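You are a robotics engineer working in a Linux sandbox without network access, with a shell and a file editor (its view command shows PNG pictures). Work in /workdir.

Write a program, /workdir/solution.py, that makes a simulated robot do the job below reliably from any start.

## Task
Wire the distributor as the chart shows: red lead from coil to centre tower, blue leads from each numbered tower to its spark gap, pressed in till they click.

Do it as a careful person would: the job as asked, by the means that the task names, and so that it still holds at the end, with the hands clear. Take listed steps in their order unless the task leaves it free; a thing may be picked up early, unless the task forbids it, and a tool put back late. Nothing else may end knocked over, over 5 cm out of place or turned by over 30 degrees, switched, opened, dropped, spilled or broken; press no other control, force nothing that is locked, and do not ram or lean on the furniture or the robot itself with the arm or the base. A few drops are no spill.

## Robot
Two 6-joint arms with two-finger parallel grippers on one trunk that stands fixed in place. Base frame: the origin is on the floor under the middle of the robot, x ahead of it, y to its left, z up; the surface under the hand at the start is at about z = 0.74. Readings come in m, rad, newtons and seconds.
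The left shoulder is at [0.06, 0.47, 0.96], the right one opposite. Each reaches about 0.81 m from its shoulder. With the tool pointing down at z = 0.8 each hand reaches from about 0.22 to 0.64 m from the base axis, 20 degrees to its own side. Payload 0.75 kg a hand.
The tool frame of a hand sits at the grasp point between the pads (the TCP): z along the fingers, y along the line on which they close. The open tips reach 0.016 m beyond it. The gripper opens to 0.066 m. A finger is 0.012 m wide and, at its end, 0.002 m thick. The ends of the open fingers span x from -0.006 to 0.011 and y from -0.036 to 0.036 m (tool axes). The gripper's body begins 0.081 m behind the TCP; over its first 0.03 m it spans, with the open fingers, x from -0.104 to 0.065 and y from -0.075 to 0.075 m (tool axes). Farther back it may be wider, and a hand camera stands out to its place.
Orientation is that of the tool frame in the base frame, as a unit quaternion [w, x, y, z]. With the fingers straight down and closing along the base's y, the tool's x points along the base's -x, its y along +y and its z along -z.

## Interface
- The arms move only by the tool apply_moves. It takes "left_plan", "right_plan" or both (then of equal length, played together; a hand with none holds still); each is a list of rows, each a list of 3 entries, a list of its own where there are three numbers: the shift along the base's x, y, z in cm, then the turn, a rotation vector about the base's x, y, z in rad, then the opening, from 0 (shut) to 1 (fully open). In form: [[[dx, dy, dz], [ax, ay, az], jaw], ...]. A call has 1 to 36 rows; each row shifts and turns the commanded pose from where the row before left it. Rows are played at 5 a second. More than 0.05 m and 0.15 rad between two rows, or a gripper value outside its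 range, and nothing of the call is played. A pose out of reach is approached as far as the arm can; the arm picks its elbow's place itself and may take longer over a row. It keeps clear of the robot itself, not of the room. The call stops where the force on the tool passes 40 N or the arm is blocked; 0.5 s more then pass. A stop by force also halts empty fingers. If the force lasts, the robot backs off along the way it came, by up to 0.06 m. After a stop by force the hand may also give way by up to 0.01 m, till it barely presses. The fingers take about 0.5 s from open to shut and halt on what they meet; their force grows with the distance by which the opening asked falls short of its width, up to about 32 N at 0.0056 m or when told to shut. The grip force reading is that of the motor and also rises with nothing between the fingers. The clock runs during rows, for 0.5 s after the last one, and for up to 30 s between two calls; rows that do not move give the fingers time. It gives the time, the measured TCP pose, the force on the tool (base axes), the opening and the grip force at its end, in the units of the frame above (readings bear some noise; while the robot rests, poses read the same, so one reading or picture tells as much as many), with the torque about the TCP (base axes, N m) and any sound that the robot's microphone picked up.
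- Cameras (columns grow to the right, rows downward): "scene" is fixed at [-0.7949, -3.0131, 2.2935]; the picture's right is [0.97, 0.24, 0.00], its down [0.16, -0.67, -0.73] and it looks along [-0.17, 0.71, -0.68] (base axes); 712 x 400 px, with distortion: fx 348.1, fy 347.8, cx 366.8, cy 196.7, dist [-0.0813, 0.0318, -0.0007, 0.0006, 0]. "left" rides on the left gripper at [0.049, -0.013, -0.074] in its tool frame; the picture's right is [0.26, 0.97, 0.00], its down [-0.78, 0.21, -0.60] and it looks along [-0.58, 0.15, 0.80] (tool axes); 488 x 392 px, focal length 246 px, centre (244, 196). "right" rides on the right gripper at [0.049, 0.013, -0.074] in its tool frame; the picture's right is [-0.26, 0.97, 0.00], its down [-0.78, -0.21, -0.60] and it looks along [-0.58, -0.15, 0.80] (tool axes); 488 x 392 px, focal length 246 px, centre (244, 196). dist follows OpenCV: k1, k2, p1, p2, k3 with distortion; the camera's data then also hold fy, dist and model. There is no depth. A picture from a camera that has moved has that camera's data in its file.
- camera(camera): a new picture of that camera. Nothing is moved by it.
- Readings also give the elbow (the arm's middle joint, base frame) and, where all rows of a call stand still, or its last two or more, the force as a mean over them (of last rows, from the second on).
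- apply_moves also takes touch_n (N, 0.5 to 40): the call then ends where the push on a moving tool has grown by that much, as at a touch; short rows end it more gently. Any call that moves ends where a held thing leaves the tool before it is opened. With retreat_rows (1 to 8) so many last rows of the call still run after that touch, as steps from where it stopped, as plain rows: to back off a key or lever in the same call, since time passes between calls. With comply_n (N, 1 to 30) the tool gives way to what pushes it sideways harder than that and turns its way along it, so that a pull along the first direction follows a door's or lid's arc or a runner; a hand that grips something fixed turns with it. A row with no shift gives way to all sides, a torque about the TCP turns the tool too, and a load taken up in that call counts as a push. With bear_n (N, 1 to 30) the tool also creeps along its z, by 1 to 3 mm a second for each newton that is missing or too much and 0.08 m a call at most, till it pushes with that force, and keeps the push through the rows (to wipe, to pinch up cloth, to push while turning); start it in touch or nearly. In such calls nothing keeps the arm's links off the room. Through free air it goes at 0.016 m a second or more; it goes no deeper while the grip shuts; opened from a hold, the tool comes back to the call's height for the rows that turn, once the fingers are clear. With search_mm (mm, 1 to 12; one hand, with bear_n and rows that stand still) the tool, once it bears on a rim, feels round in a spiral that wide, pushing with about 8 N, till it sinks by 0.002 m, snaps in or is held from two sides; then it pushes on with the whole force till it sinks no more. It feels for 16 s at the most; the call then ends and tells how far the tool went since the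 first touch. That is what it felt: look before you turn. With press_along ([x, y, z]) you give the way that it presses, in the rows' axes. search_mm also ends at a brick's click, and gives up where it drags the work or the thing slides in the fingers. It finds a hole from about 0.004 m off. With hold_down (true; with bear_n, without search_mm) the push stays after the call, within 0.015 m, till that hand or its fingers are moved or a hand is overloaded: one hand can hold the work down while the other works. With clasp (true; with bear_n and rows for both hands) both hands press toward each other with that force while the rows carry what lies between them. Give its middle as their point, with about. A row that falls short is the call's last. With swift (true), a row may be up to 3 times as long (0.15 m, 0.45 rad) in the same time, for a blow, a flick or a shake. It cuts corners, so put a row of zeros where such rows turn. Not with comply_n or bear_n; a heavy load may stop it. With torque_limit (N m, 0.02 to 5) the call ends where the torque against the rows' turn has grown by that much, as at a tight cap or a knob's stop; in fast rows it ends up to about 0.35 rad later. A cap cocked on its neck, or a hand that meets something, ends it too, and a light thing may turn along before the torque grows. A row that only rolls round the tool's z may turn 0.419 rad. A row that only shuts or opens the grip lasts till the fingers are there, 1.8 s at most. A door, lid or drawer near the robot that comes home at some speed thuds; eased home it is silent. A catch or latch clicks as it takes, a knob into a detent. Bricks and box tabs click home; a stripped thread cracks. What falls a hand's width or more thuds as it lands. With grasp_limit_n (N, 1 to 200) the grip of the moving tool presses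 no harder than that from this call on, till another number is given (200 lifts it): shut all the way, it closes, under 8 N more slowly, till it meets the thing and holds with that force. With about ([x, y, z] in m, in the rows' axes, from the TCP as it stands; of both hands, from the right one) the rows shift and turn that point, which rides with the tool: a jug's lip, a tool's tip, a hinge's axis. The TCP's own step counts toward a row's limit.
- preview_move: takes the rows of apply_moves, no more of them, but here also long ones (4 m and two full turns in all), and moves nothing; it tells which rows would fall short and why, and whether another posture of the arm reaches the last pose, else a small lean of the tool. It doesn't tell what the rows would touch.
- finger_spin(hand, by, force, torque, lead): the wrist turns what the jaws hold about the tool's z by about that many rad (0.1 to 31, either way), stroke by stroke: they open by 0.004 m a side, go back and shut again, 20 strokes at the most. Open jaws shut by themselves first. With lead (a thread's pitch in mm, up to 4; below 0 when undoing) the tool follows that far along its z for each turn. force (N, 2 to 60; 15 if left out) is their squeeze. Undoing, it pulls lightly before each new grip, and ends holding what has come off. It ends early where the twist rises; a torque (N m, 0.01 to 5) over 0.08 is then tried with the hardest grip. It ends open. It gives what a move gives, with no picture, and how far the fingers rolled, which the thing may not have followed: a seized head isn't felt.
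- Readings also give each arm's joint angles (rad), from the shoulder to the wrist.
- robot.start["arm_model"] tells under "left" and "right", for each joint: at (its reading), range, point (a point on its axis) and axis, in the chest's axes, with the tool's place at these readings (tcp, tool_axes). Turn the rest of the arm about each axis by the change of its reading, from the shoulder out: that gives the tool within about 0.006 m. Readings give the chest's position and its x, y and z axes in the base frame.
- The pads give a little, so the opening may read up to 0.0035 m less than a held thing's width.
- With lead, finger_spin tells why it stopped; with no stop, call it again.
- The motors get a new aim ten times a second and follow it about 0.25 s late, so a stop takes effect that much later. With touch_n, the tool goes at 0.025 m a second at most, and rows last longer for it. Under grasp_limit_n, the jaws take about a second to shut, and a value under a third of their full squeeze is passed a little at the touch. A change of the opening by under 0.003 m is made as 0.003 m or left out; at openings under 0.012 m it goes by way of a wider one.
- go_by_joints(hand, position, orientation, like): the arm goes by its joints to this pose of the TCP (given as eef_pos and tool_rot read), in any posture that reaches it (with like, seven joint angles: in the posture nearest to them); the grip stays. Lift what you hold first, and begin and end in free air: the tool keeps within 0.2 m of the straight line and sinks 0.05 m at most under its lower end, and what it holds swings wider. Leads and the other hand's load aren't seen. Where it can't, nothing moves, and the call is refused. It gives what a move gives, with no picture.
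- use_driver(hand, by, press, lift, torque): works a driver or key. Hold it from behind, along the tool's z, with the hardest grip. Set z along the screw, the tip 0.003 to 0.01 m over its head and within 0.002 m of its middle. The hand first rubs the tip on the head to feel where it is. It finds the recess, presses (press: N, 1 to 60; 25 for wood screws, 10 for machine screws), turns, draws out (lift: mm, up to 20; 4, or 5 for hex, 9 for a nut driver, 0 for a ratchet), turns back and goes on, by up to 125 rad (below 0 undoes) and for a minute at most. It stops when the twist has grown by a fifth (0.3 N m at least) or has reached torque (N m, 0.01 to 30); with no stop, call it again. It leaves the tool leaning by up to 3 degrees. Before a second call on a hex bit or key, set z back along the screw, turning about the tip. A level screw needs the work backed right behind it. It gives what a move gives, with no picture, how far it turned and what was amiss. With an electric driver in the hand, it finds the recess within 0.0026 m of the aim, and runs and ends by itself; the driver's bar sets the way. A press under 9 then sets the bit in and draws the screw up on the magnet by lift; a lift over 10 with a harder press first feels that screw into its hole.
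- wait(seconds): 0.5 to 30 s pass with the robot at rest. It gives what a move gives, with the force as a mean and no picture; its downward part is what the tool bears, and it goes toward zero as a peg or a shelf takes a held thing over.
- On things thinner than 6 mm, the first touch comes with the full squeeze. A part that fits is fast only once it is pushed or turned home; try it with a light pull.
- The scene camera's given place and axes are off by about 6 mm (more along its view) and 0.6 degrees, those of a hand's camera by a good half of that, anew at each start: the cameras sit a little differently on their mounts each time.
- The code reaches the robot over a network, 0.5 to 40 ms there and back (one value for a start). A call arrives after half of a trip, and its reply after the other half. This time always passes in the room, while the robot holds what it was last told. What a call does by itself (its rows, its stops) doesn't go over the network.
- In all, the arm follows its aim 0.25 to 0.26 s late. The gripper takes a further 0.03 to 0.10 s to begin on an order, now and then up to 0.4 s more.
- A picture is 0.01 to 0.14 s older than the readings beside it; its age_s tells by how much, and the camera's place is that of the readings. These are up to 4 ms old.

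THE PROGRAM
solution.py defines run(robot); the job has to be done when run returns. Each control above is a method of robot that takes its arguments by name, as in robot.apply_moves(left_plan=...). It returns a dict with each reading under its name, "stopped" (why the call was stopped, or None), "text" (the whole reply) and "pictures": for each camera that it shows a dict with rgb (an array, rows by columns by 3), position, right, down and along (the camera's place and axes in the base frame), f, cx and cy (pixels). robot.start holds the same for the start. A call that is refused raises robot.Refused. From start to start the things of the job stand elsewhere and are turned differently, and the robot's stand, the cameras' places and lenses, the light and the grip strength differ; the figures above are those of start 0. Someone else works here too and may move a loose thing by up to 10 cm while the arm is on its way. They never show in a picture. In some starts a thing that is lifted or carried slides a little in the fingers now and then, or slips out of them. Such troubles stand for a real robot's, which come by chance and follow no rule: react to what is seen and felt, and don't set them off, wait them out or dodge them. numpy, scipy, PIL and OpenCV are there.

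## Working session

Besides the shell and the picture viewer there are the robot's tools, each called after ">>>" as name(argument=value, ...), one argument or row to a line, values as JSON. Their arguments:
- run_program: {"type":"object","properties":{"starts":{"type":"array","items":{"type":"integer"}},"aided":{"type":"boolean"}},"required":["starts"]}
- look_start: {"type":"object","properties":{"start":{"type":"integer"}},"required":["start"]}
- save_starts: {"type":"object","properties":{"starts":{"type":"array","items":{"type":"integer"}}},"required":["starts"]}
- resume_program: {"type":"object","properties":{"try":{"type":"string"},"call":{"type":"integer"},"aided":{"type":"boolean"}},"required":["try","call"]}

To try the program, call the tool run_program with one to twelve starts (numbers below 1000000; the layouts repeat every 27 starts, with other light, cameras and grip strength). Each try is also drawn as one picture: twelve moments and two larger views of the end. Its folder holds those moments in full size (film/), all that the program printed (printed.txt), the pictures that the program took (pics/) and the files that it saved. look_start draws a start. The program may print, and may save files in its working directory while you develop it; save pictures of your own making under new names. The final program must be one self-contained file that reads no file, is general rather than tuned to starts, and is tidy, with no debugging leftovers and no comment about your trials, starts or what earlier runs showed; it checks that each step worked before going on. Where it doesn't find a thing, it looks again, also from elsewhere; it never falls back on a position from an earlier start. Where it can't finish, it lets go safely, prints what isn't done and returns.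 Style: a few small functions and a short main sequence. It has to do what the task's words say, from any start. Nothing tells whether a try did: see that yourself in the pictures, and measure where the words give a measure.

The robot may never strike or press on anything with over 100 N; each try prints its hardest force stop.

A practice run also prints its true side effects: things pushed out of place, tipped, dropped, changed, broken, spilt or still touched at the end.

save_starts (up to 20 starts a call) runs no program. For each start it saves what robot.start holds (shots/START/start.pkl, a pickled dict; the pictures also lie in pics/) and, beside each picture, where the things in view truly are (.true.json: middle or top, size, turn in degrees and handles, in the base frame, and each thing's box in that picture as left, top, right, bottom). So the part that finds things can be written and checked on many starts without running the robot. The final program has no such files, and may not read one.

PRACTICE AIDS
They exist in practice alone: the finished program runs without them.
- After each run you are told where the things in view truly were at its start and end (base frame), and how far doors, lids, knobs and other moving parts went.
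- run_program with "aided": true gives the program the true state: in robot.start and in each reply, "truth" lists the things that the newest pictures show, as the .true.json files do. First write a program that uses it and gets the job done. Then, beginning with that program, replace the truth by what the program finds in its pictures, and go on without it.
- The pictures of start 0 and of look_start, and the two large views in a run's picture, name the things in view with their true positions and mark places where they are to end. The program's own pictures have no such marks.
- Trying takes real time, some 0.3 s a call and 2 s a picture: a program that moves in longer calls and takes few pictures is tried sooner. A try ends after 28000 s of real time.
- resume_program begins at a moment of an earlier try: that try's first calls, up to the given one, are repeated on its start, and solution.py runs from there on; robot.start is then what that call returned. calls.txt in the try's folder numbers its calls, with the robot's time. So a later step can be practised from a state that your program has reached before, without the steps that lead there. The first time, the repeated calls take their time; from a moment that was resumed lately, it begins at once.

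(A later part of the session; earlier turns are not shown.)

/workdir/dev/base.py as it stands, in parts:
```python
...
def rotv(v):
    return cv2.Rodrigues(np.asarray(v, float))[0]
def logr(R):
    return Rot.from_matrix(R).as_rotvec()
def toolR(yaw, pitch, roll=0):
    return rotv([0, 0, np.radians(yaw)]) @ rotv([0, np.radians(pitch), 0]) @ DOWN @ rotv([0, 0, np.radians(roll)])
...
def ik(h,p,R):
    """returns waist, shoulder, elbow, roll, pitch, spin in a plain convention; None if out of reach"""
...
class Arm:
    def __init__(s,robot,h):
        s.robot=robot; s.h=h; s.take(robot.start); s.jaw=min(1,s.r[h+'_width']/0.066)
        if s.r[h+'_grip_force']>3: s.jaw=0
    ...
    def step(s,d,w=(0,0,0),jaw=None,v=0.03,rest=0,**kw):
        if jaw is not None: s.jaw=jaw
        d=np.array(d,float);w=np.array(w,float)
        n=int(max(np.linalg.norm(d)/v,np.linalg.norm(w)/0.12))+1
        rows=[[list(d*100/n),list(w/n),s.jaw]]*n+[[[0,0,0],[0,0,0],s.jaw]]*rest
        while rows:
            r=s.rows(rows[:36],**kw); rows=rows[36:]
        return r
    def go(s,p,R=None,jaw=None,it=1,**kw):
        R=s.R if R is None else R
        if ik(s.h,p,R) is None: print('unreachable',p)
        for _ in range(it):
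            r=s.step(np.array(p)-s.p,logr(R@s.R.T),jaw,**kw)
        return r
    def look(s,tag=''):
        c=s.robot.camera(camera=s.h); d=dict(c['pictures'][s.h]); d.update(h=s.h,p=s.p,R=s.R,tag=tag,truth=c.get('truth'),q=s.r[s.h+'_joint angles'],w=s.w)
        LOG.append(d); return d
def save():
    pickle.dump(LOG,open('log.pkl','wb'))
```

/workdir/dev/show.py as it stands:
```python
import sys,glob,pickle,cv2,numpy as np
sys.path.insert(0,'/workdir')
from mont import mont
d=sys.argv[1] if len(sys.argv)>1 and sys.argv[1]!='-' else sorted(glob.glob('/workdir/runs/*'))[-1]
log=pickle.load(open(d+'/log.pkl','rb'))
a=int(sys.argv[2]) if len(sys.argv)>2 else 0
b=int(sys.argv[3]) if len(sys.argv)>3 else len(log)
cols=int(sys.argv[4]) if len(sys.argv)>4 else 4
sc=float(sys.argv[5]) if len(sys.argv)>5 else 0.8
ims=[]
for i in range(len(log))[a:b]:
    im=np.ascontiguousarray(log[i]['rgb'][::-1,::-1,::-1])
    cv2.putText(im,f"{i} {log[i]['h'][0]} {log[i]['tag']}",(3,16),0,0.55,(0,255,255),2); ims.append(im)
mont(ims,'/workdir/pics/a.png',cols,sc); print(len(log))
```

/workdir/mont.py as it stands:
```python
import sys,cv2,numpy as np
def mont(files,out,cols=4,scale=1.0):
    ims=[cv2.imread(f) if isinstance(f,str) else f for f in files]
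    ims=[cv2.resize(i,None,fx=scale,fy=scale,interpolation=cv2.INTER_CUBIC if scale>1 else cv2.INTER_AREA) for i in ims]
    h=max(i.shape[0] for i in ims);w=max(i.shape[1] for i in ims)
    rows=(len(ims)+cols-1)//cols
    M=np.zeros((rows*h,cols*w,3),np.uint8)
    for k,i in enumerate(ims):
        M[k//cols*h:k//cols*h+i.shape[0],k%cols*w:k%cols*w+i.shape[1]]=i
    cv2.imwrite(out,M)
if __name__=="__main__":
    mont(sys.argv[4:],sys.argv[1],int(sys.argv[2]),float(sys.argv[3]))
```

View /workdir/pics/a.png

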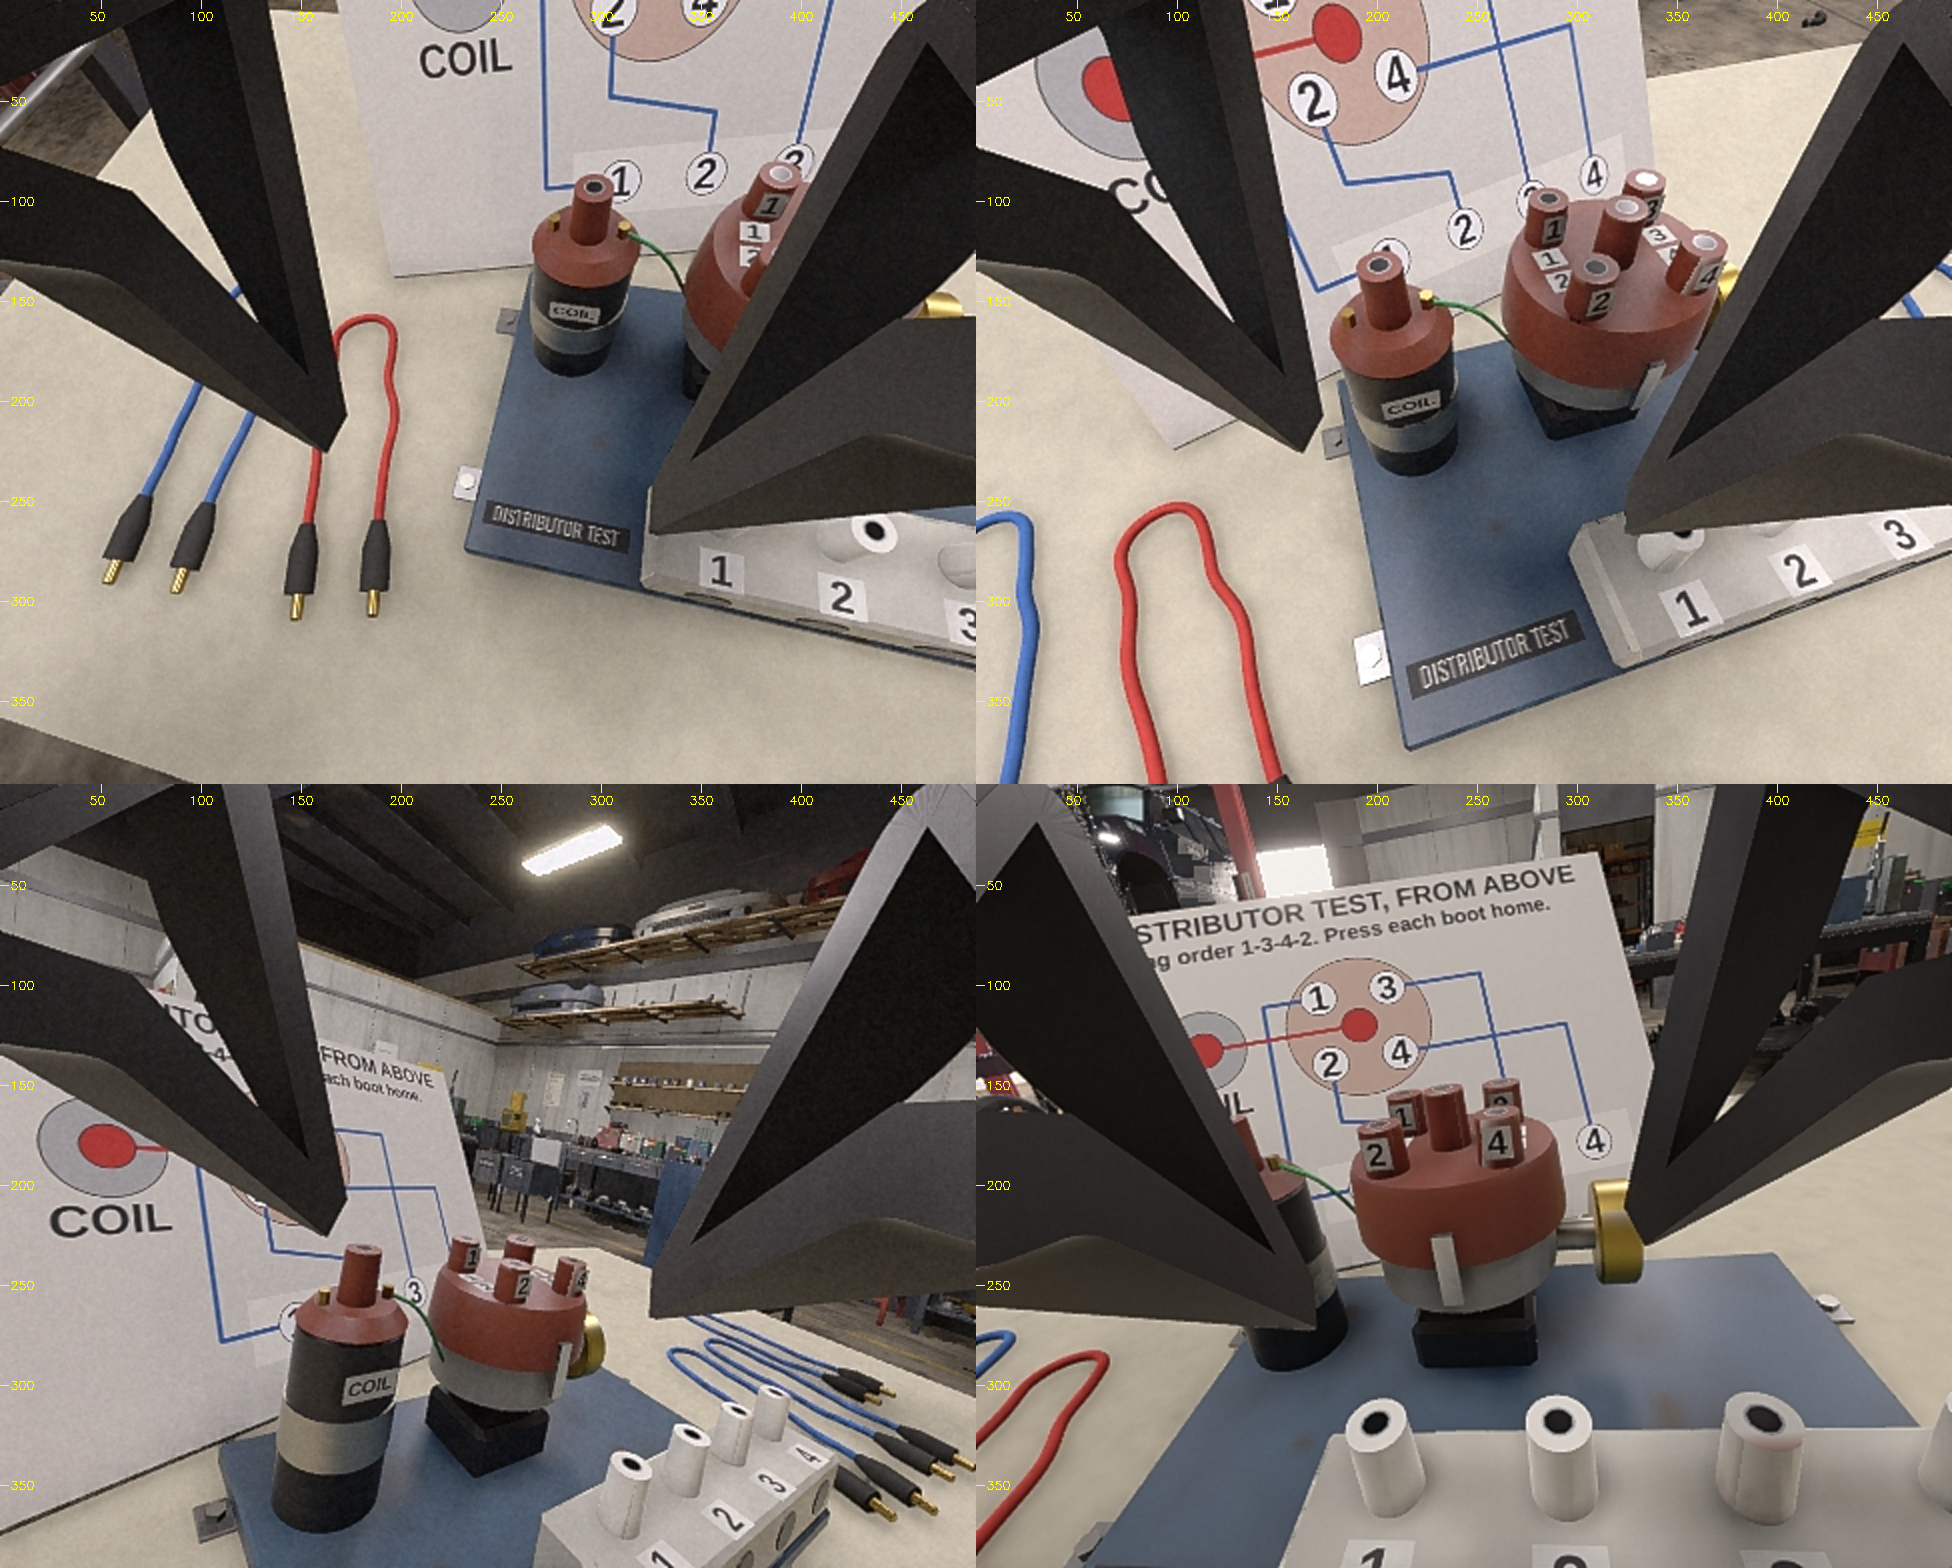

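```bash
cd /workdir; cat > dev/ba.py <<'E'
import sys; sys.path.insert(0,'dev')
from base import *
from scipy.optimize import least_squares
log=pickle.load(open('runs/004_start4/log.pkl','rb'))
O={3:((0,0),dict(T1=(352,258),T2=(443,285),T3=(403,216),T4=(487,237),C=(421,236),G1=(612,431),G2=(632,367),G3=(649,317),G4=(661,276),RL=(196,581),r0=(722,322),r1=(742,302),r2=(746,265),r3=(754,247),r4=(690,213),r5=(695,199))),
9:((976,0),dict(T1=(1290,188),T2=(1305,263),T3=(1390,171),T4=(1414,243),C=(1348,204),G1=(1386,492),G2=(1493,463),G3=(1592,435),FL=(1168,660),RR=(1578,254),r0=(1787,515),r1=(1857,519),N1=(1403,556),N2=(1503,526),N3=(1598,497),N4=(1685,469))),
10:((0,784),dict(K=(322,1037),T1=(515,1035),T2=(490,1110),T3=(624,1049),T4=(617,1130),C=(562,1067),G1=(462,1392),G2=(601,1427),G3=(753,1465),G4=(919,1507),FL=(195,1441),RR=(824,1216),l3=(56,1528),N1=(447,1476),N2=(582,1514))),
14:((976,784),dict(G1=(1393,1211),G2=(1548,1172),RR=(1626,1089),FR=(1903,1275),W1=(1439,1397),W2=(1594,1346),W3=(1733,1301),W4=(1858,1260),C=(1359,931),T2=(1308,962),T4=(1428,941),N1=(1424,1329),N2=(1581,1282),N3=(1721,1239),N4=(1848,1202))),
0:((0,0),dict(K=(594,187),T1=(780,173),G2=(874,531),FL=(464,548),l0=(109,582),l1=(176,591),l2=(295,617),l3=(373,615),N1=(721,571),N2=(842,598))),
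1:((976,0),dict(K=(1379,265),T1=(1548,198),T2=(1596,268),T3=(1646,179),T4=(1705,243),C=(1627,208),FL=(1406,745),RL=(1338,385),N1=(1690,609),N2=(1800,571),N3=(1900,535))),
7:((0,784),dict(K=(363,1249),T1=(465,1239),T3=(519,1238),T4=(572,1261),G1=(631,1464),G2=(693,1435),G3=(738,1411),G4=(774,1392),RL=(219,1448),RR=(617,1371),r0=(891,1516),r1=(934,1509),r2=(953,1476),r4=(883,1402),r5=(893,1393),N2=(729,1519),N3=(771,1483),N4=(806,1454))),
13:((976,784),dict(G1=(1375,1423),G2=(1557,1421),G3=(1764,1419),RR=(1775,1253),C=(1444,1088),T2=(1379,1125),T4=(1497,1112),T3=(1501,1083),T1=(1405,1095)))}
B=dict(l0=(.343,.302,-84),l1=(.347,.258,-84),l2=(.349,.186,-75),l3=(.361,.143,-75),r0=(.381,-.276,-110),r1=(.366,-.317,-110),r2=(.367,-.384,-100),r3=(.36,-.427,-100),r4=(.436,-.48,-93),r5=(.434,-.524,-93))
FIX={k:np.array([x+.027*np.cos(np.radians(a-90)),y+.027*np.sin(np.radians(a-90)),.748]) for k,(x,y,a) in B.items()}
names=sorted({n for i in O for n in O[i][1] if n not in FIX}); ids=list(O)
def cam(i,x):
    c=log[i]; R=np.array([c['right'],c['down'],c['along']]).T
    R=Rot.from_matrix(R).as_matrix()
    return np.array(c['position'])+x[:3], rotv(x[3:])@R
def res(x,show=False):
    P=dict(FIX); P.update({n:x[3*k:3*k+3] for k,n in enumerate(names)}); o=[]
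    for j,i in enumerate(ids):
        xc=x[3*len(names)+6*j:][:6]; t,R=cam(i,xc); off,pts=O[i]
        for n,(u,v) in pts.items():
            u=487-((u-off[0])/2-.5); v=391-((v-off[1])/2-.5)
            q=R.T@(P[n]-t); e=[246.3*q[0]/q[2]+243.5-u,246.3*q[1]/q[2]+195.5-v]; o+=e
            if show and np.hypot(*e)>1: print(i,n,np.round(e,1))
        o+=list(xc[:3]/0.02)+list(xc[3:]/0.1)
    return np.array(o)
x0=np.r_[np.tile([.5,-.05,.8],len(names)),np.zeros(6*len(ids))]
s=least_squares(res,x0,loss='soft_l1',x_scale=0.01); x=s.x; res(x,True)
P={n:x[3*k:3*k+3] for k,n in enumerate(names)}
ey=P['G1']-P['G4']; a=np.arctan2(ey[1],ey[0])-np.pi/2; print('yaw',np.degrees(a))
o=(P['FL']+P['RR'])/2; o[2]=.74; print(o)
for n in names: print(n,P[n],np.round(rotv([0,0,-a])@(P[n]-o)*1000,1))
for j,i in enumerate(ids):
    xc=x[3*len(names)+6*j:][:6]; t,R=cam(i,xc); t0,R0=cam(i,0*xc); Rt=log[i]['R']
    tcp=t+R@R0.T@(log[i]['p']-t0)-log[i]['p']
    print(i,log[i]['h'],np.round(xc[:3]*1000,1),np.round(np.degrees(xc[3:]),1),'tool',np.round(np.degrees(Rt.T@xc[3:]),1),'tcp',np.round(tcp*1000,1),log[i]['q'])
E
python3 dev/ba.py
```

```text
1 RL [0.2 1.5]
7 RR [13.8  6.8]
7 r4 [1.3 0. ]
yaw 0.03025231653367672
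[ 0.481 -0.064  0.74 ]
C [ 0.5289 -0.0517  0.8875] [ 48.   12.3 147.5]
FL [0.3808 0.0936 0.7509] [-100.1  157.7   10.9]
FR [ 0.5331 -0.5308  0.4957] [  51.9 -466.8 -244.3]
G1 [ 0.4165 -0.036   0.817 ] [-64.4  28.1  77. ]
G2 [ 0.4164 -0.0892  0.8168] [-64.6 -25.2  76.8]
G3 [ 0.4166 -0.1426  0.8164] [-64.4 -78.6  76.4]
G4 [ 0.4166 -0.1953  0.8166] [ -64.4 -131.3   76.6]
K [0.5294 0.0539 0.8849] [ 48.5 117.9 144.9]
N1 [ 0.3911 -0.0358  0.7888] [-89.8  28.3  48.8]
N2 [ 0.3909 -0.089   0.7889] [-90.1 -25.   48.9]
N3 [ 0.3918 -0.1427  0.7882] [-89.2 -78.6  48.2]
N4 [ 0.3924 -0.1969  0.7877] [ -88.6 -132.8   47.7]
RL [0.5862 0.0945 0.7521] [105.3 158.5  12.1]
RR [ 0.5811 -0.2217  0.7547] [ 100.1 -157.7   14.7]
T1 [ 0.5532 -0.0275  0.8817] [ 72.3  36.5 141.7]
T2 [ 0.5049 -0.0274  0.8814] [ 24.   36.6 141.4]
T3 [ 0.5534 -0.0757  0.8816] [ 72.4 -11.7 141.6]
T4 [ 0.5046 -0.0761  0.8816] [ 23.6 -12.1 141.6]
W1 [ 0.6003 -0.04    0.4429] [ 119.3   24.  -297.1]
W2 [ 0.5604 -0.1936  0.503 ] [  79.4 -129.6 -237. ]
W3 [0.0739 0.2089 1.2232] [-406.9  273.2  483.2]
W4 [ 0.4724 -0.3516  0.6337] [  -8.8 -287.6 -106.3]
3 left [1.8 1.7 0.5] [ 1.4  0.5 -1.3] tool [0.4 1.5 1.3] tcp [-0.1  2.8 -1.1] [0.761, 0.602, 0.0, 1.094, 0.108, 1.311, -0.658]
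9 right [-1.1  2.1 -3.5] [ 0.8 -0.7 -1.7] tool [-1.1 -0.7  1.6] tcp [-0.5  2.1 -3.2] [0.859, 0.721, 0.0, 0.787, 0.131, 1.747, 0.878]
10 right [-3.2  3.4 -3.6] [ 1.1 -0.7 -1.8] tool [-0.6 -1.2  1.8] tcp [-1.9  3.3 -2.8] [0.859, 0.791, 0.0, 0.721, 0.002, 1.632, 0.333]
14 right [-1.8  4.4 -4.4] [ 1.2 -1.2 -1.5] tool [-0.6 -1.2  1.8] tcp [-1.   3.7 -3.2] [1.07, 0.565, 0.0, 1.468, -0.374, 0.972, 1.265]
0 left [-2.2  0.1 -1.9] [ 1.3  0.1 -1.4] tool [-1.6  0.1  1.1] tcp [-1.9  1.2 -1.6] [0.859, 0.714, 0.0, 0.806, 0.136, 1.744, 0.871]
1 left [-1.8  0.9 -0.7] [ 1.5  0.  -1.2] tool [-1.3  0.8  1.1] tcp [-2.1  2.  -1. ] [0.86, 0.808, 0.0, 0.714, 0.003, 1.632, 0.335]
7 left [-0.   2.8 -6. ] [ 1.9 -1.2 -0.7] tool [-0.9  0.6  2.1] tcp [-0.4  2.4 -6.5] [0.862, 0.098, 0.0, 2.086, -0.14, 0.105, 0.173]
13 right [-3.1  3.9 -2.8] [ 1.8 -0.5 -1.1] tool [-0.7 -1.1  1.7] tcp [-2.4  3.6 -1.5] [0.972, 0.391, 0.0, 1.676, -0.482, 0.698, 0.929]
```

```bash
cd /workdir; cat >> dev/base.py <<'E'
CAMP={'left':np.array([0.0485,-0.013,-0.074]),'right':np.array([0.0485,0.0123,-0.0747])}
def fk(h,q):
    s=np.array([0.06,0.47 if h=='left' else -0.47,0.96])
    A=rotv([0,0,q[0]])@rotv([0,q[1],0]); B=A@rotv([0,q[2],0])
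    R=B@rotv([0,0,q[3]])@rotv([0,q[4],0])@rotv([0,0,q[5]])
    return s+A@[0.06,0,0.3]+B@[0,0,0.3]+HAND*R[:,2],R
def joints(A):
    q=np.array(A.r[A.h+'_joint angles'])[[0,1,3,4,5,6]]
    return q*[-1,1,1,-1,1,-1] if A.h=='left' else q
def jgo(A,p,R,flip=False,**kw):
    q0=joints(A); q1=ik(A.h,p,R)
    if flip: q1=q1*[1,1,1,1,-1,1]-np.pi*np.array([0,0,0,np.sign(q1[3]),0,np.sign(q1[5])])
    print('jgo',q0,q1)
    n=int(np.abs(q1-q0).max()/0.07)+2
    P=[fk(A.h,q0+(q1-q0)*t) for t in np.linspace(0,1,n)]
    rows=[[list((b[0]-a[0])*100),list(logr(b[1]@a[1].T)),A.jaw] for a,b in zip(P,P[1:])]
    while rows:
        A.rows(rows[:36]); rows=rows[36:]
    A.go(p,R)
def watch(A,target,yaw,pitch,dist):
    R=toolR(yaw,pitch); s=1 if A.h=='left' else -1
    v=np.array([-0.42,0.12*s,0.9]); v/=np.linalg.norm(v)
    return np.array(target)-R@(v*dist+CAMP[A.h]),R
def st(A,tag=''):
    print(tag,A.h,'t',A.r['time'],A.p,'F',A.F,'w',A.w,'g',A.r[A.h+'_grip_force'],'q',joints(A))
E
cat > dev/e2.py <<'E'
def run(robot):
    L=Arm(robot,'left');Rr=Arm(robot,'right')
    print(fk('left',joints(L))[0],L.p,fk('right',joints(Rr))[0],Rr.p)
    c=np.array([.349,.186,.748]); phi=38; R=toolR(15,phi)
    jgo(Rr,*watch(Rr,c+[0.03,0,0.05],90,-25,0.33))
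    g=c+[0,0,0.0095]-R[:,2]*0-np.array([.966,.259,0])*(-0.007)
    L.go(g+[0,0,0.10],R,jaw=0.5); L.look('above')
    L.go(g+[0,0,0.03],R,it=2); L.look('above'); Rr.look('above'); st(L)
    L.step([0,0,-0.04],v=0.005,touch_n=5); st(L,'down'); L.look('down'); Rr.look('down')
    L.step([0,0,0],jaw=0,rest=3); st(L,'shut'); L.look('shut')
    L.go(L.p+[0,0,0.06]); st(L,'up'); L.look('up'); Rr.look('up')
    L.go(L.p+[0,0,0.12]); st(L,'up'); L.look('up'); Rr.look('up')
    K=np.array([0.5294,0.0539,0.8849])
    R2=toolR(-15,phi-90)
    tip=R.T@(c+0.027*np.array([-.966,-.259,0])-g); print(tip)
    jgo(L,np.array([0.4,0.15,0.98]),R2); st(L,'turned'); L.look('turned')
    jgo(Rr,*watch(Rr,K+[-0.02,0,0.02],80,-35,0.25)); Rr.look('turned')
    L.go(K+[0,0,0.03]-R2@tip,R2,it=2); st(L,'over'); L.look('over'); Rr.look('over')
    L.go(K+[0,0,0.008]-R2@tip,R2,it=2); st(L,'over'); L.look('over'); Rr.look('over')
    save()
E
cat dev/base.py dev/e2.py > solution.py
```

```text
(no output)
```

>>> run_program(
  starts=[4],
  aided=true,
)

```text
start 4: the program ran to its end; ended at 24 s after 33 calls; force stops 0; side effects: none; picture: runs/005_start4/film.png
truly, at the start (base frame, m): red ignition lead middle [0.457, 0.191, 0.744]; lead boot middle [0.349, 0.186, 0.748], turned -75.0 degrees; lead boot middle [0.361, 0.143, 0.748], turned -75.0 degrees; blue ignition lead middle [0.467, 0.293, 0.744]; lead boot middle [0.343, 0.302, 0.748], turned -84.0 degrees; lead boot middle [0.347, 0.258, 0.748], turned -84.0 degrees; blue ignition lead middle [0.488, -0.337, 0.744]; lead boot middle [0.381, -0.276, 0.748], turned -110.0 degrees; lead boot middle [0.366, -0.317, 0.748], turned -110.0 degrees; blue ignition lead middle [0.484, -0.426, 0.744]; lead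 boot middle [0.367, -0.384, 0.748], turned -100.0 degrees; lead boot middle [0.36, -0.427, 0.748], turned -100.0 degrees; blue ignition lead middle [0.557, -0.509, 0.744]; lead boot middle [0.436, -0.48, 0.748], turned -93.0 degrees; lead boot middle [0.434, -0.524, 0.748], turned -93.0 degrees
truly, at the end (base frame, m): red ignition lead middle [0.457, 0.191, 0.744]; lead boot middle [0.349, 0.186, 0.748], turned -75.0 degrees; lead boot middle [0.361, 0.143, 0.748], turned -75.0 degrees; blue ignition lead middle [0.467, 0.293, 0.744]; lead boot middle [0.343, 0.302, 0.748], turned -84.0 degrees; lead boot middle [0.347, 0.258, 0.748], turned -84.0 degrees; blue ignition lead middle [0.488, -0.337, 0.744]; blue ignition lead middle [0.484, -0.426, 0.744]; blue ignition lead middle [0.557, -0.509, 0.744]; wiring chart middle [0.721, 0.026, 0.873], turned -74.0 degrees
[0.2875 0.0162 1.0754] [0.2873 0.0164 1.076 ] [ 0.4195 -0.3222  1.0669] [ 0.4191 -0.3221  1.0673]
jgo [ 0.391  0.11   1.41  -0.002  1.639  0.389] [ 0.9359  0.4995  1.2456  0.2921  1.0561 -0.7357]
   !! left None ['left hand out of reach, approached as far as the arm can: row 1 (row 1: the arm would meet the other arm; short by 0.008 m and 0.017 rad)']
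   !! left None ['left hand out of reach, approached as far as the arm can: row 1 (row 1: the arm would meet the other arm; short by 0.017 m and 0.035 rad)']
   !! left None ['left hand out of reach, approached as far as the arm can: row 1 (row 1: the arm would meet the other arm; short by 0.028 m and 0.052 rad)']
 left t 7.5 [0.2919 0.0327 1.0484] F [ 2.4 -5.9  5.7] w 0.0325 g 0.0 q [-1.058  0.572  0.771 -0.065  1.847 -1.093]
   !! left None ['left hand out of reach, approached as far as the arm can: row 1 (row 1: the arm would meet the other arm; short by 0.005 m and 0.0 rad)']
down left t 8.3 [0.2919 0.0327 1.0484] F [ 2.9 -5.4  4.9] w 0.0325 g 0.0 q [-1.058  0.572  0.771 -0.065  1.847 -1.093]
shut left t 9.8 [0.2919 0.0328 1.0466] F [ 3.1 -6.3  3.6] w 0.0 g 21.6 q [-1.056  0.571  0.78  -0.072  1.841 -1.089]
unreachable [0.2919 0.0328 1.1066]
   !! left None ['left hand out of reach, approached as far as the arm can: row 3 (row 3: joint 5 at its end (1 is at the shoulder); short by 0.011 m and 0.0 rad)']
up left t 11.1 [0.2925 0.0348 1.1029] F [-1.7  4.2 -0.3] w 0.0 g 22.0 q [-1.052  0.742  0.262 -0.084  2.169 -1.112]
unreachable [0.2925 0.0348 1.2229]
   !! left None ['left hand out of reach, approached as far as the arm can: row 1 (row 1: joint 5 at its end (1 is at the shoulder); short by 0.022 m and 0.0 rad)']
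up left t 11.8 [0.2929 0.0353 1.1053] F [-0.3  0.5 -0.8] w 0.0 g 22.2 q [-1.052  0.754  0.227 -0.084  2.187 -1.115]
[ 0.0209 -0.      0.0284]
jgo [-1.052  0.754  0.227 -0.084  2.187 -1.115] [-0.9788  0.0611  2.0435  1.1564  0.6013 -1.5733]
turned left t 18.3 [0.3988 0.1499 0.9788] F [ 1.8 -3.4 -1.1] w 0.0 g 21.8 q [-0.979  0.061  2.046  1.152  0.597 -1.564]
jgo [ 0.923  0.503  1.244  0.3    1.054 -0.75 ] [ 0.6299  0.4511  1.2684  0.4883  1.0122 -0.9422]
over left t 23.0 [0.5219 0.0584 0.9488] F [-2.8  4.6  0.7] w 0.0 g 21.9 q [-0.876  0.545  1.415  0.953  0.599 -1.278]
over left t 24.4 [0.5204 0.0562 0.9262] F [1.7 0.  1.7] w 0.0 g 22.3 q [-0.881  0.576  1.445  1.035  0.562 -1.368]
```

```bash
cd /workdir; python3 dev/show.py - 0 16 4 1
```

```text
16
```

View /workdir/pics/a.png

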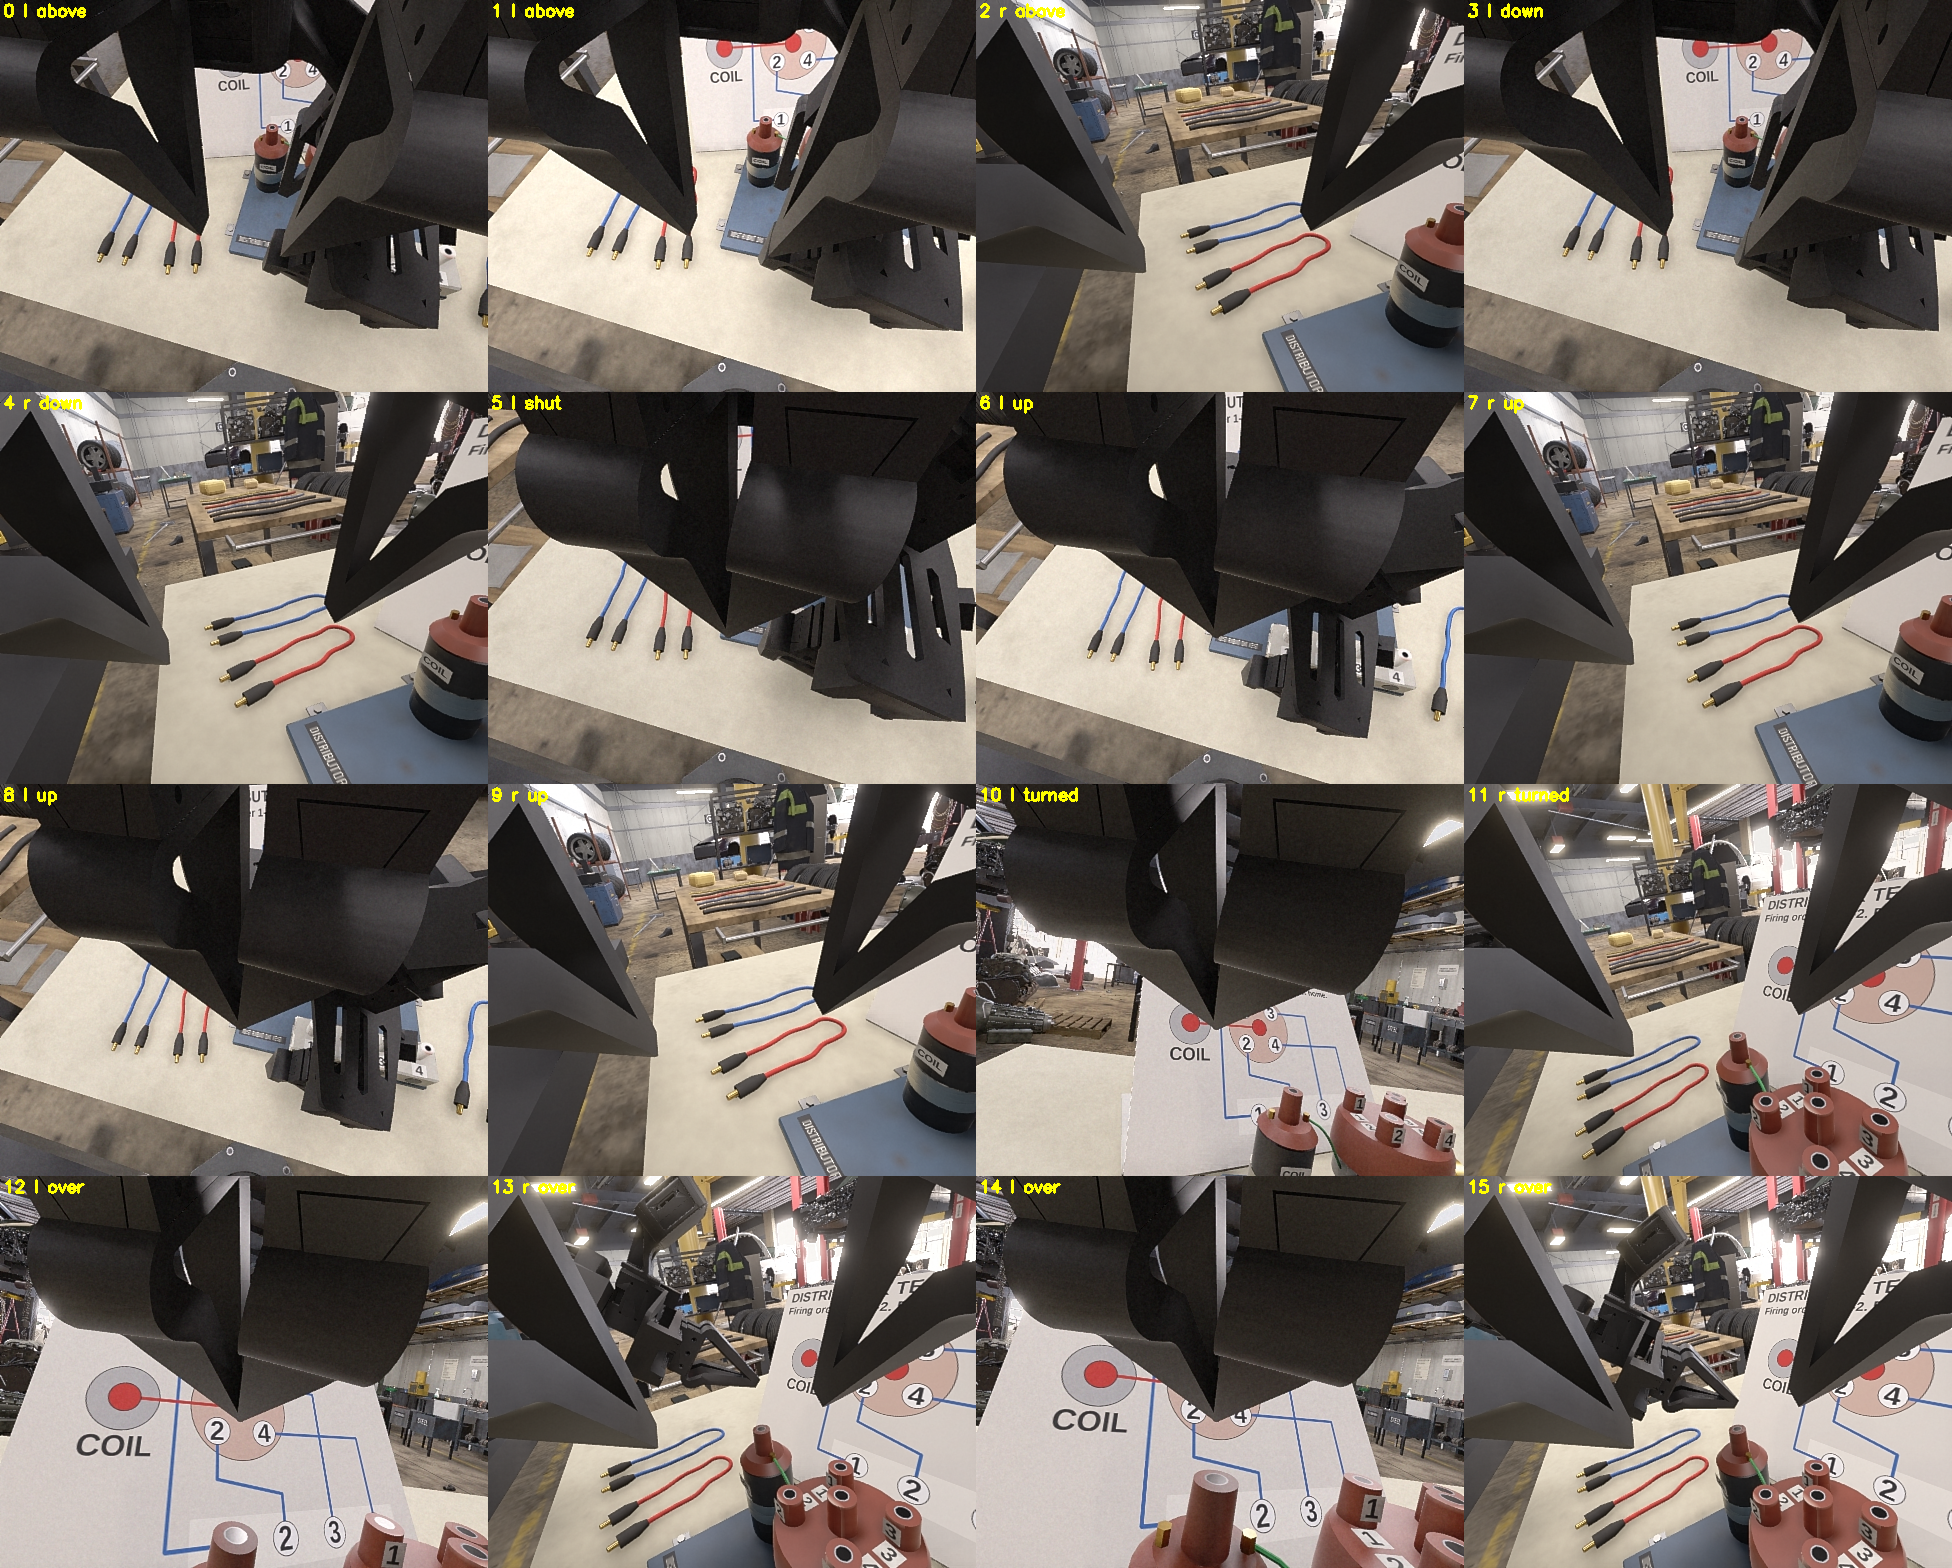

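```bash
cd /workdir; python3 - <<'E'
s=open('dev/e2.py').read()
s=s.replace("    jgo(Rr,*watch(Rr,c+[0.03,0,0.05],90,-25,0.33))\n","")
s=s.replace("jaw=0.5); L.look('above')","jaw=0.5); L.look('above')\n    jgo(Rr,*watch(Rr,c+[0.03,0,0.06],90,-35,0.40))")
open('dev/e2.py','w').write(s)
E
cat dev/base.py dev/e2.py > solution.py
```

```text
(no output)
```

>>> run_program(
  starts=[4],
)

```text
start 4: the program ran to its end; ended at 30 s after 33 calls; force stops 0; side effects: wj lead a is still touched; picture: runs/006_start4/film.png
truly, at the start (base frame, m): red ignition lead middle [0.457, 0.191, 0.744]; lead boot middle [0.349, 0.186, 0.748], turned -75.0 degrees; lead boot middle [0.361, 0.143, 0.748], turned -75.0 degrees; blue ignition lead middle [0.467, 0.293, 0.744]; lead boot middle [0.343, 0.302, 0.748], turned -84.0 degrees; lead boot middle [0.347, 0.258, 0.748], turned -84.0 degrees; blue ignition lead middle [0.488, -0.337, 0.744]; lead boot middle [0.381, -0.276, 0.748], turned -110.0 degrees; lead boot middle [0.366, -0.317, 0.748], turned -110.0 degrees; blue ignition lead middle [0.484, -0.426, 0.744]; lead boot middle [0.367, -0.384, 0.748], turned -100.0 degrees; lead boot middle [0.36, -0.427, 0.748], turned -100.0 degrees; blue ignition lead middle [0.557, -0.509, 0.744]; lead boot middle [0.436, -0.48, 0.748], turned -93.0 degrees; lead boot middle [0.434, -0.524, 0.748], turned -93.0 degrees
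truly, at the end (base frame, m): red ignition lead middle [0.524, 0.009, 0.997]; lead boot middle [0.531, 0.059, 0.916], turned -104.0 degrees; lead boot middle [0.524, 0.013, 0.88], turned -104.0 degrees; blue ignition lead middle [0.467, 0.293, 0.744]; lead boot middle [0.343, 0.302, 0.748], turned -84.0 degrees; lead boot middle [0.347, 0.258, 0.748], turned -84.0 degrees; blue ignition lead middle [0.488, -0.337, 0.744]; blue ignition lead middle [0.484, -0.426, 0.744]; blue ignition lead middle [0.557, -0.509, 0.744]; wiring chart middle [0.721, 0.026, 0.873], turned -74.0 degrees
[0.2875 0.0162 1.0754] [0.2873 0.0164 1.076 ] [ 0.4195 -0.3222  1.0669] [ 0.4191 -0.3221  1.0673]
jgo [ 0.391  0.11   1.41  -0.002  1.639  0.389] [ 0.7793  0.1966  1.7338  0.5785  0.8425 -1.1023]
 left t 10.0 [0.3572 0.1868 0.7866] F [-2.7  1.6  1.2] w 0.0329 g 0.0 q [-0.543  0.778  1.47  -0.469  1.414 -0.602]
   !! left stopped in row 9 (left hand): the force on the tool changed by as much as was asked; the commanded pose now lies on the row's line, as far along as the tool got ["stopped in row 9 (left hand): the force on the tool changed by as much as was asked; the commanded pose now lies on the row's line, as far along as the tool got"]
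down left t 12.6 [0.3567 0.186  0.7539] F [ 0.1  1.  -0.1] w 0.0329 g 0.0 q [-0.545  0.848  1.466 -0.475  1.349 -0.578]
shut left t 14.1 [0.3564 0.1859 0.754 ] F [-2.7  1.2  1.1] w 0.0152 g 28.0 q [-0.545  0.848  1.466 -0.475  1.351 -0.576]
up left t 15.2 [0.3549 0.1864 0.8037] F [ 1.5 -1.  -2.5] w 0.0152 g 27.9 q [-0.545  0.747  1.47  -0.468  1.454 -0.625]
up left t 16.8 [0.357  0.1874 0.9224] F [ 0.3  0.  -2.1] w 0.0152 g 28.6 q [-0.545  0.557  1.375 -0.463  1.716 -0.75 ]
[ 0.0209 -0.      0.0284]
jgo [-0.545  0.557  1.375 -0.463  1.716 -0.75 ] [-0.9788  0.0611  2.0435  1.1564  0.6013 -1.5733]
turned left t 22.9 [0.3995 0.15   0.9802] F [ 2.4 -4.2 -1.3] w 0.0152 g 28.1 q [-0.977  0.059  2.047  1.168  0.593 -1.581]
jgo [ 0.78   0.199  1.737  0.576  0.846 -1.101] [ 0.6299  0.4511  1.2684  0.4883  1.0122 -0.9422]
over left t 28.1 [0.5199 0.0561 0.9487] F [-3.3  2.9 -0.5] w 0.0152 g 27.9 q [-0.88   0.545  1.415  0.949  0.595 -1.271]
over left t 29.5 [0.5208 0.0564 0.9269] F [ 0.2 -0.3  1.2] w 0.0152 g 28.2 q [-0.88   0.576  1.443  1.035  0.564 -1.374]
```

```bash
cd /workdir; python3 dev/show.py - 0 16 4 1
```

```text
16
```

View /workdir/pics/a.png

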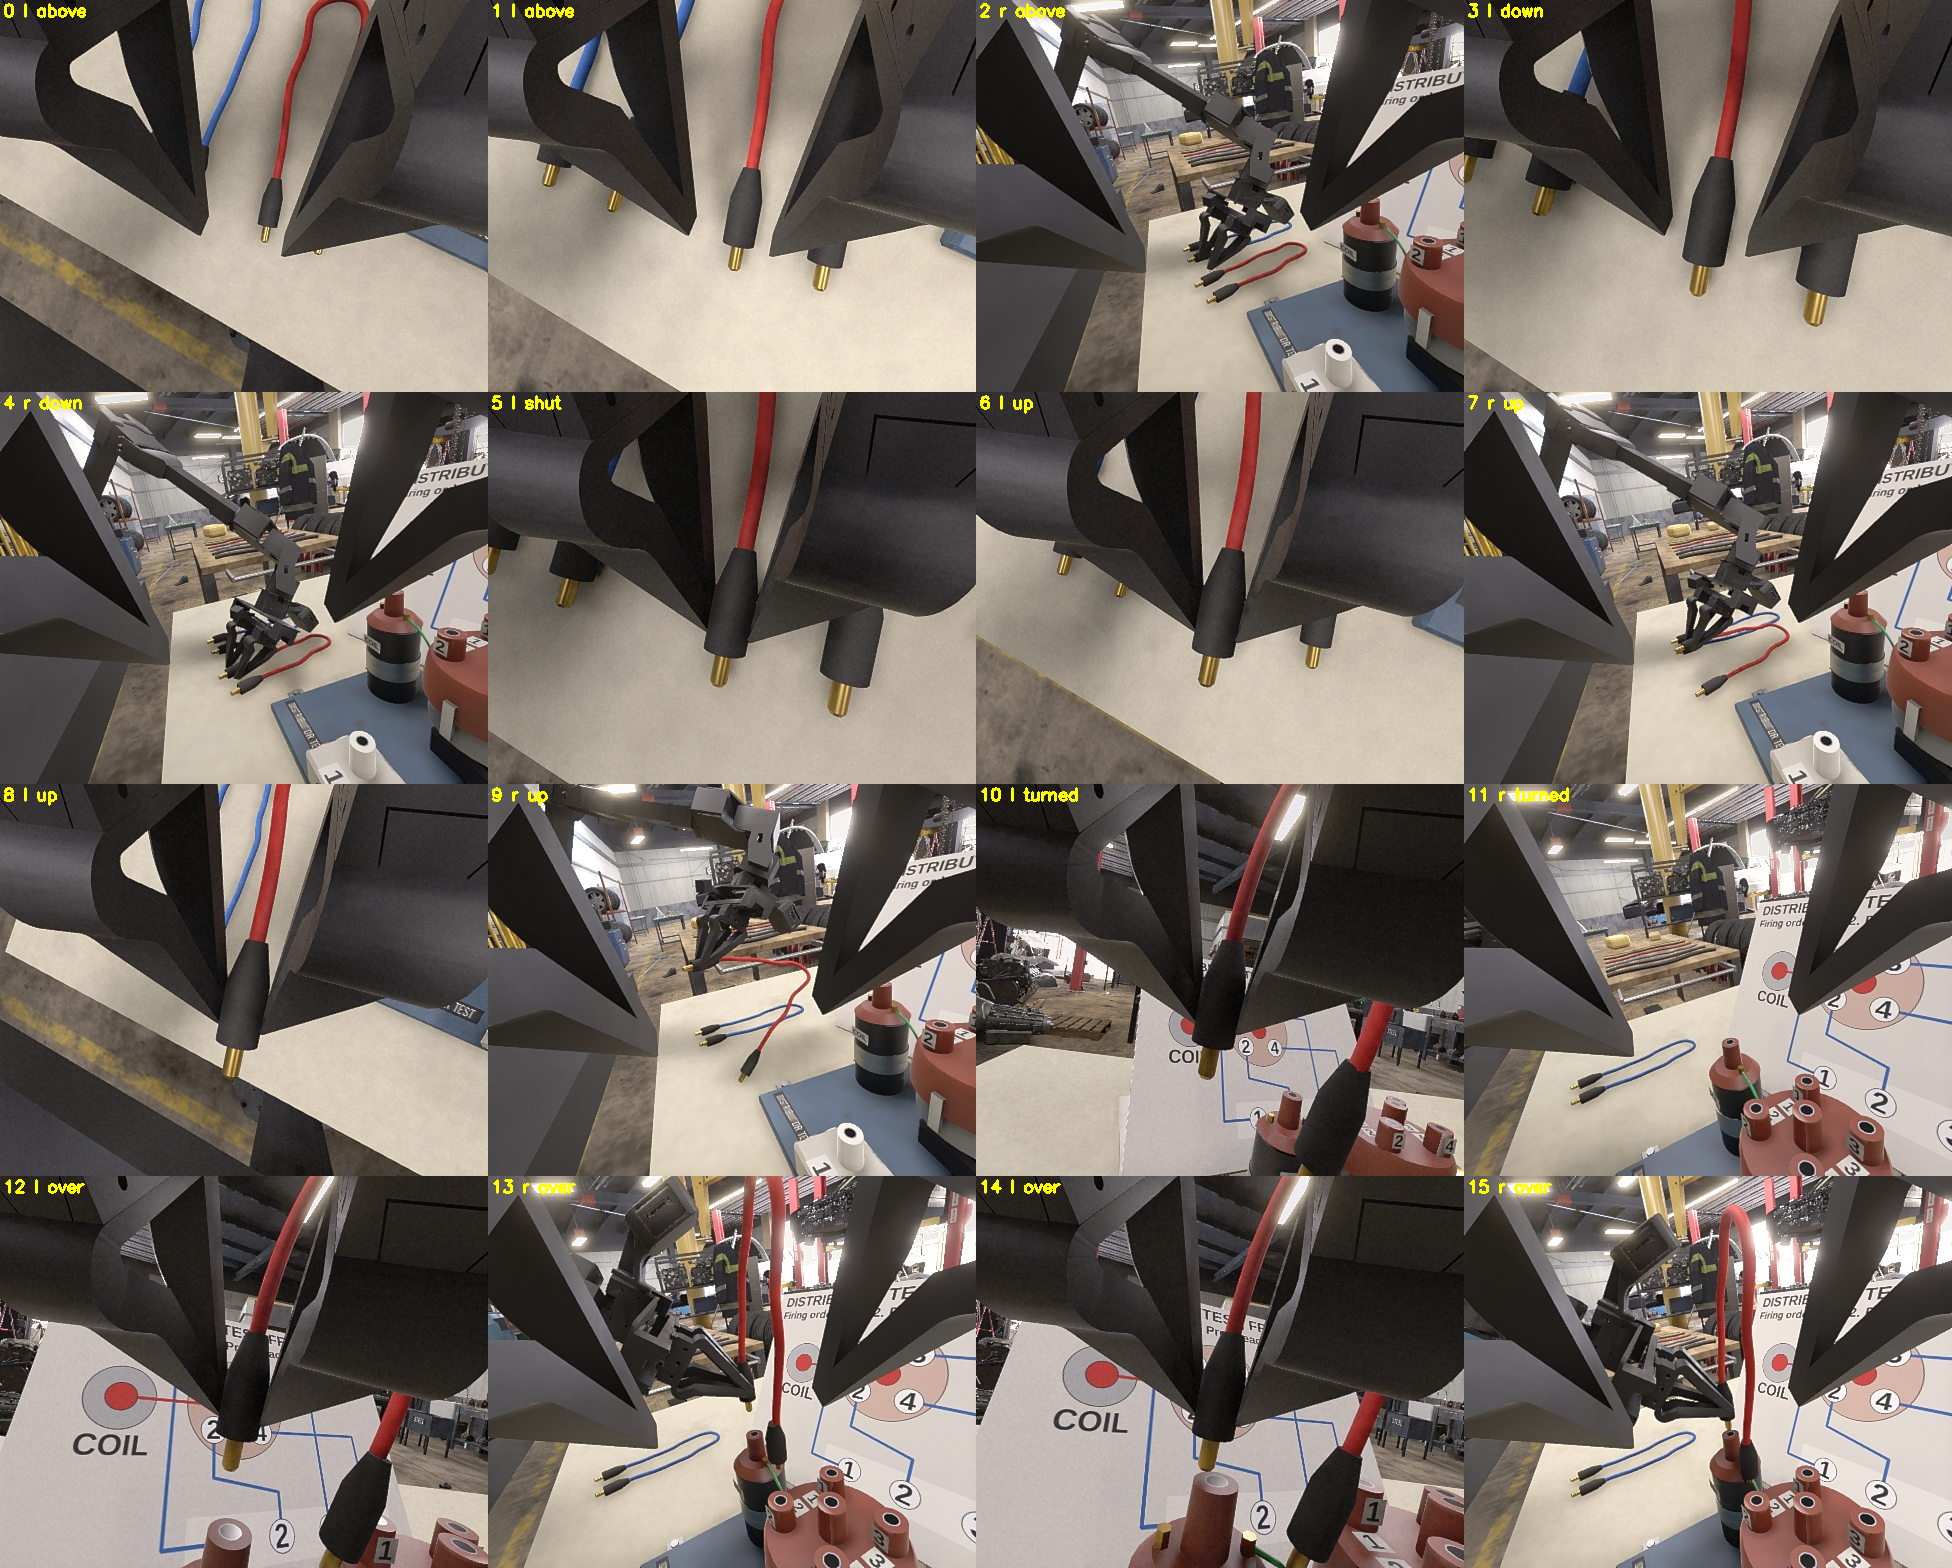

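```bash
cd /workdir; cat > dev/e3.py <<'E'
def tb(d):
    print('   truth',[(t['centre'],t.get('tilt'),t.get('yaw')) for t in d['truth'] or [] if t['name']=='lead boot' and t['centre'][2]>0.78])
def run(robot):
    L=Arm(robot,'left');Rr=Arm(robot,'right')
    L.step([-0.001,-0.005,0]); st(L); tb(L.look('a'))
    for k in range(10):
        r=L.step([0,0,-0.004],v=0.005); st(L); 
        if k%2: tb(L.look('p%d'%k))
        if 'click' in r['text']: break
    tb(Rr.look('in'))
    L.step([0,0,0],jaw=0.45,rest=2); st(L); tb(L.look('open')); 
    L.go(L.p-0.05*L.R[:,2]); tb(L.look('back')); Rr.look('back')
    save()
E
sed -i "s/s.robot=robot; s.h=h; s.take(robot.start)/s.robot=robot; s.h=h; s.take(robot.start if h+'_eef_pos' in robot.start else robot.wait(seconds=0.5))/" dev/base.py
cat dev/base.py dev/e3.py > solution.py
```

```text
(no output)
```

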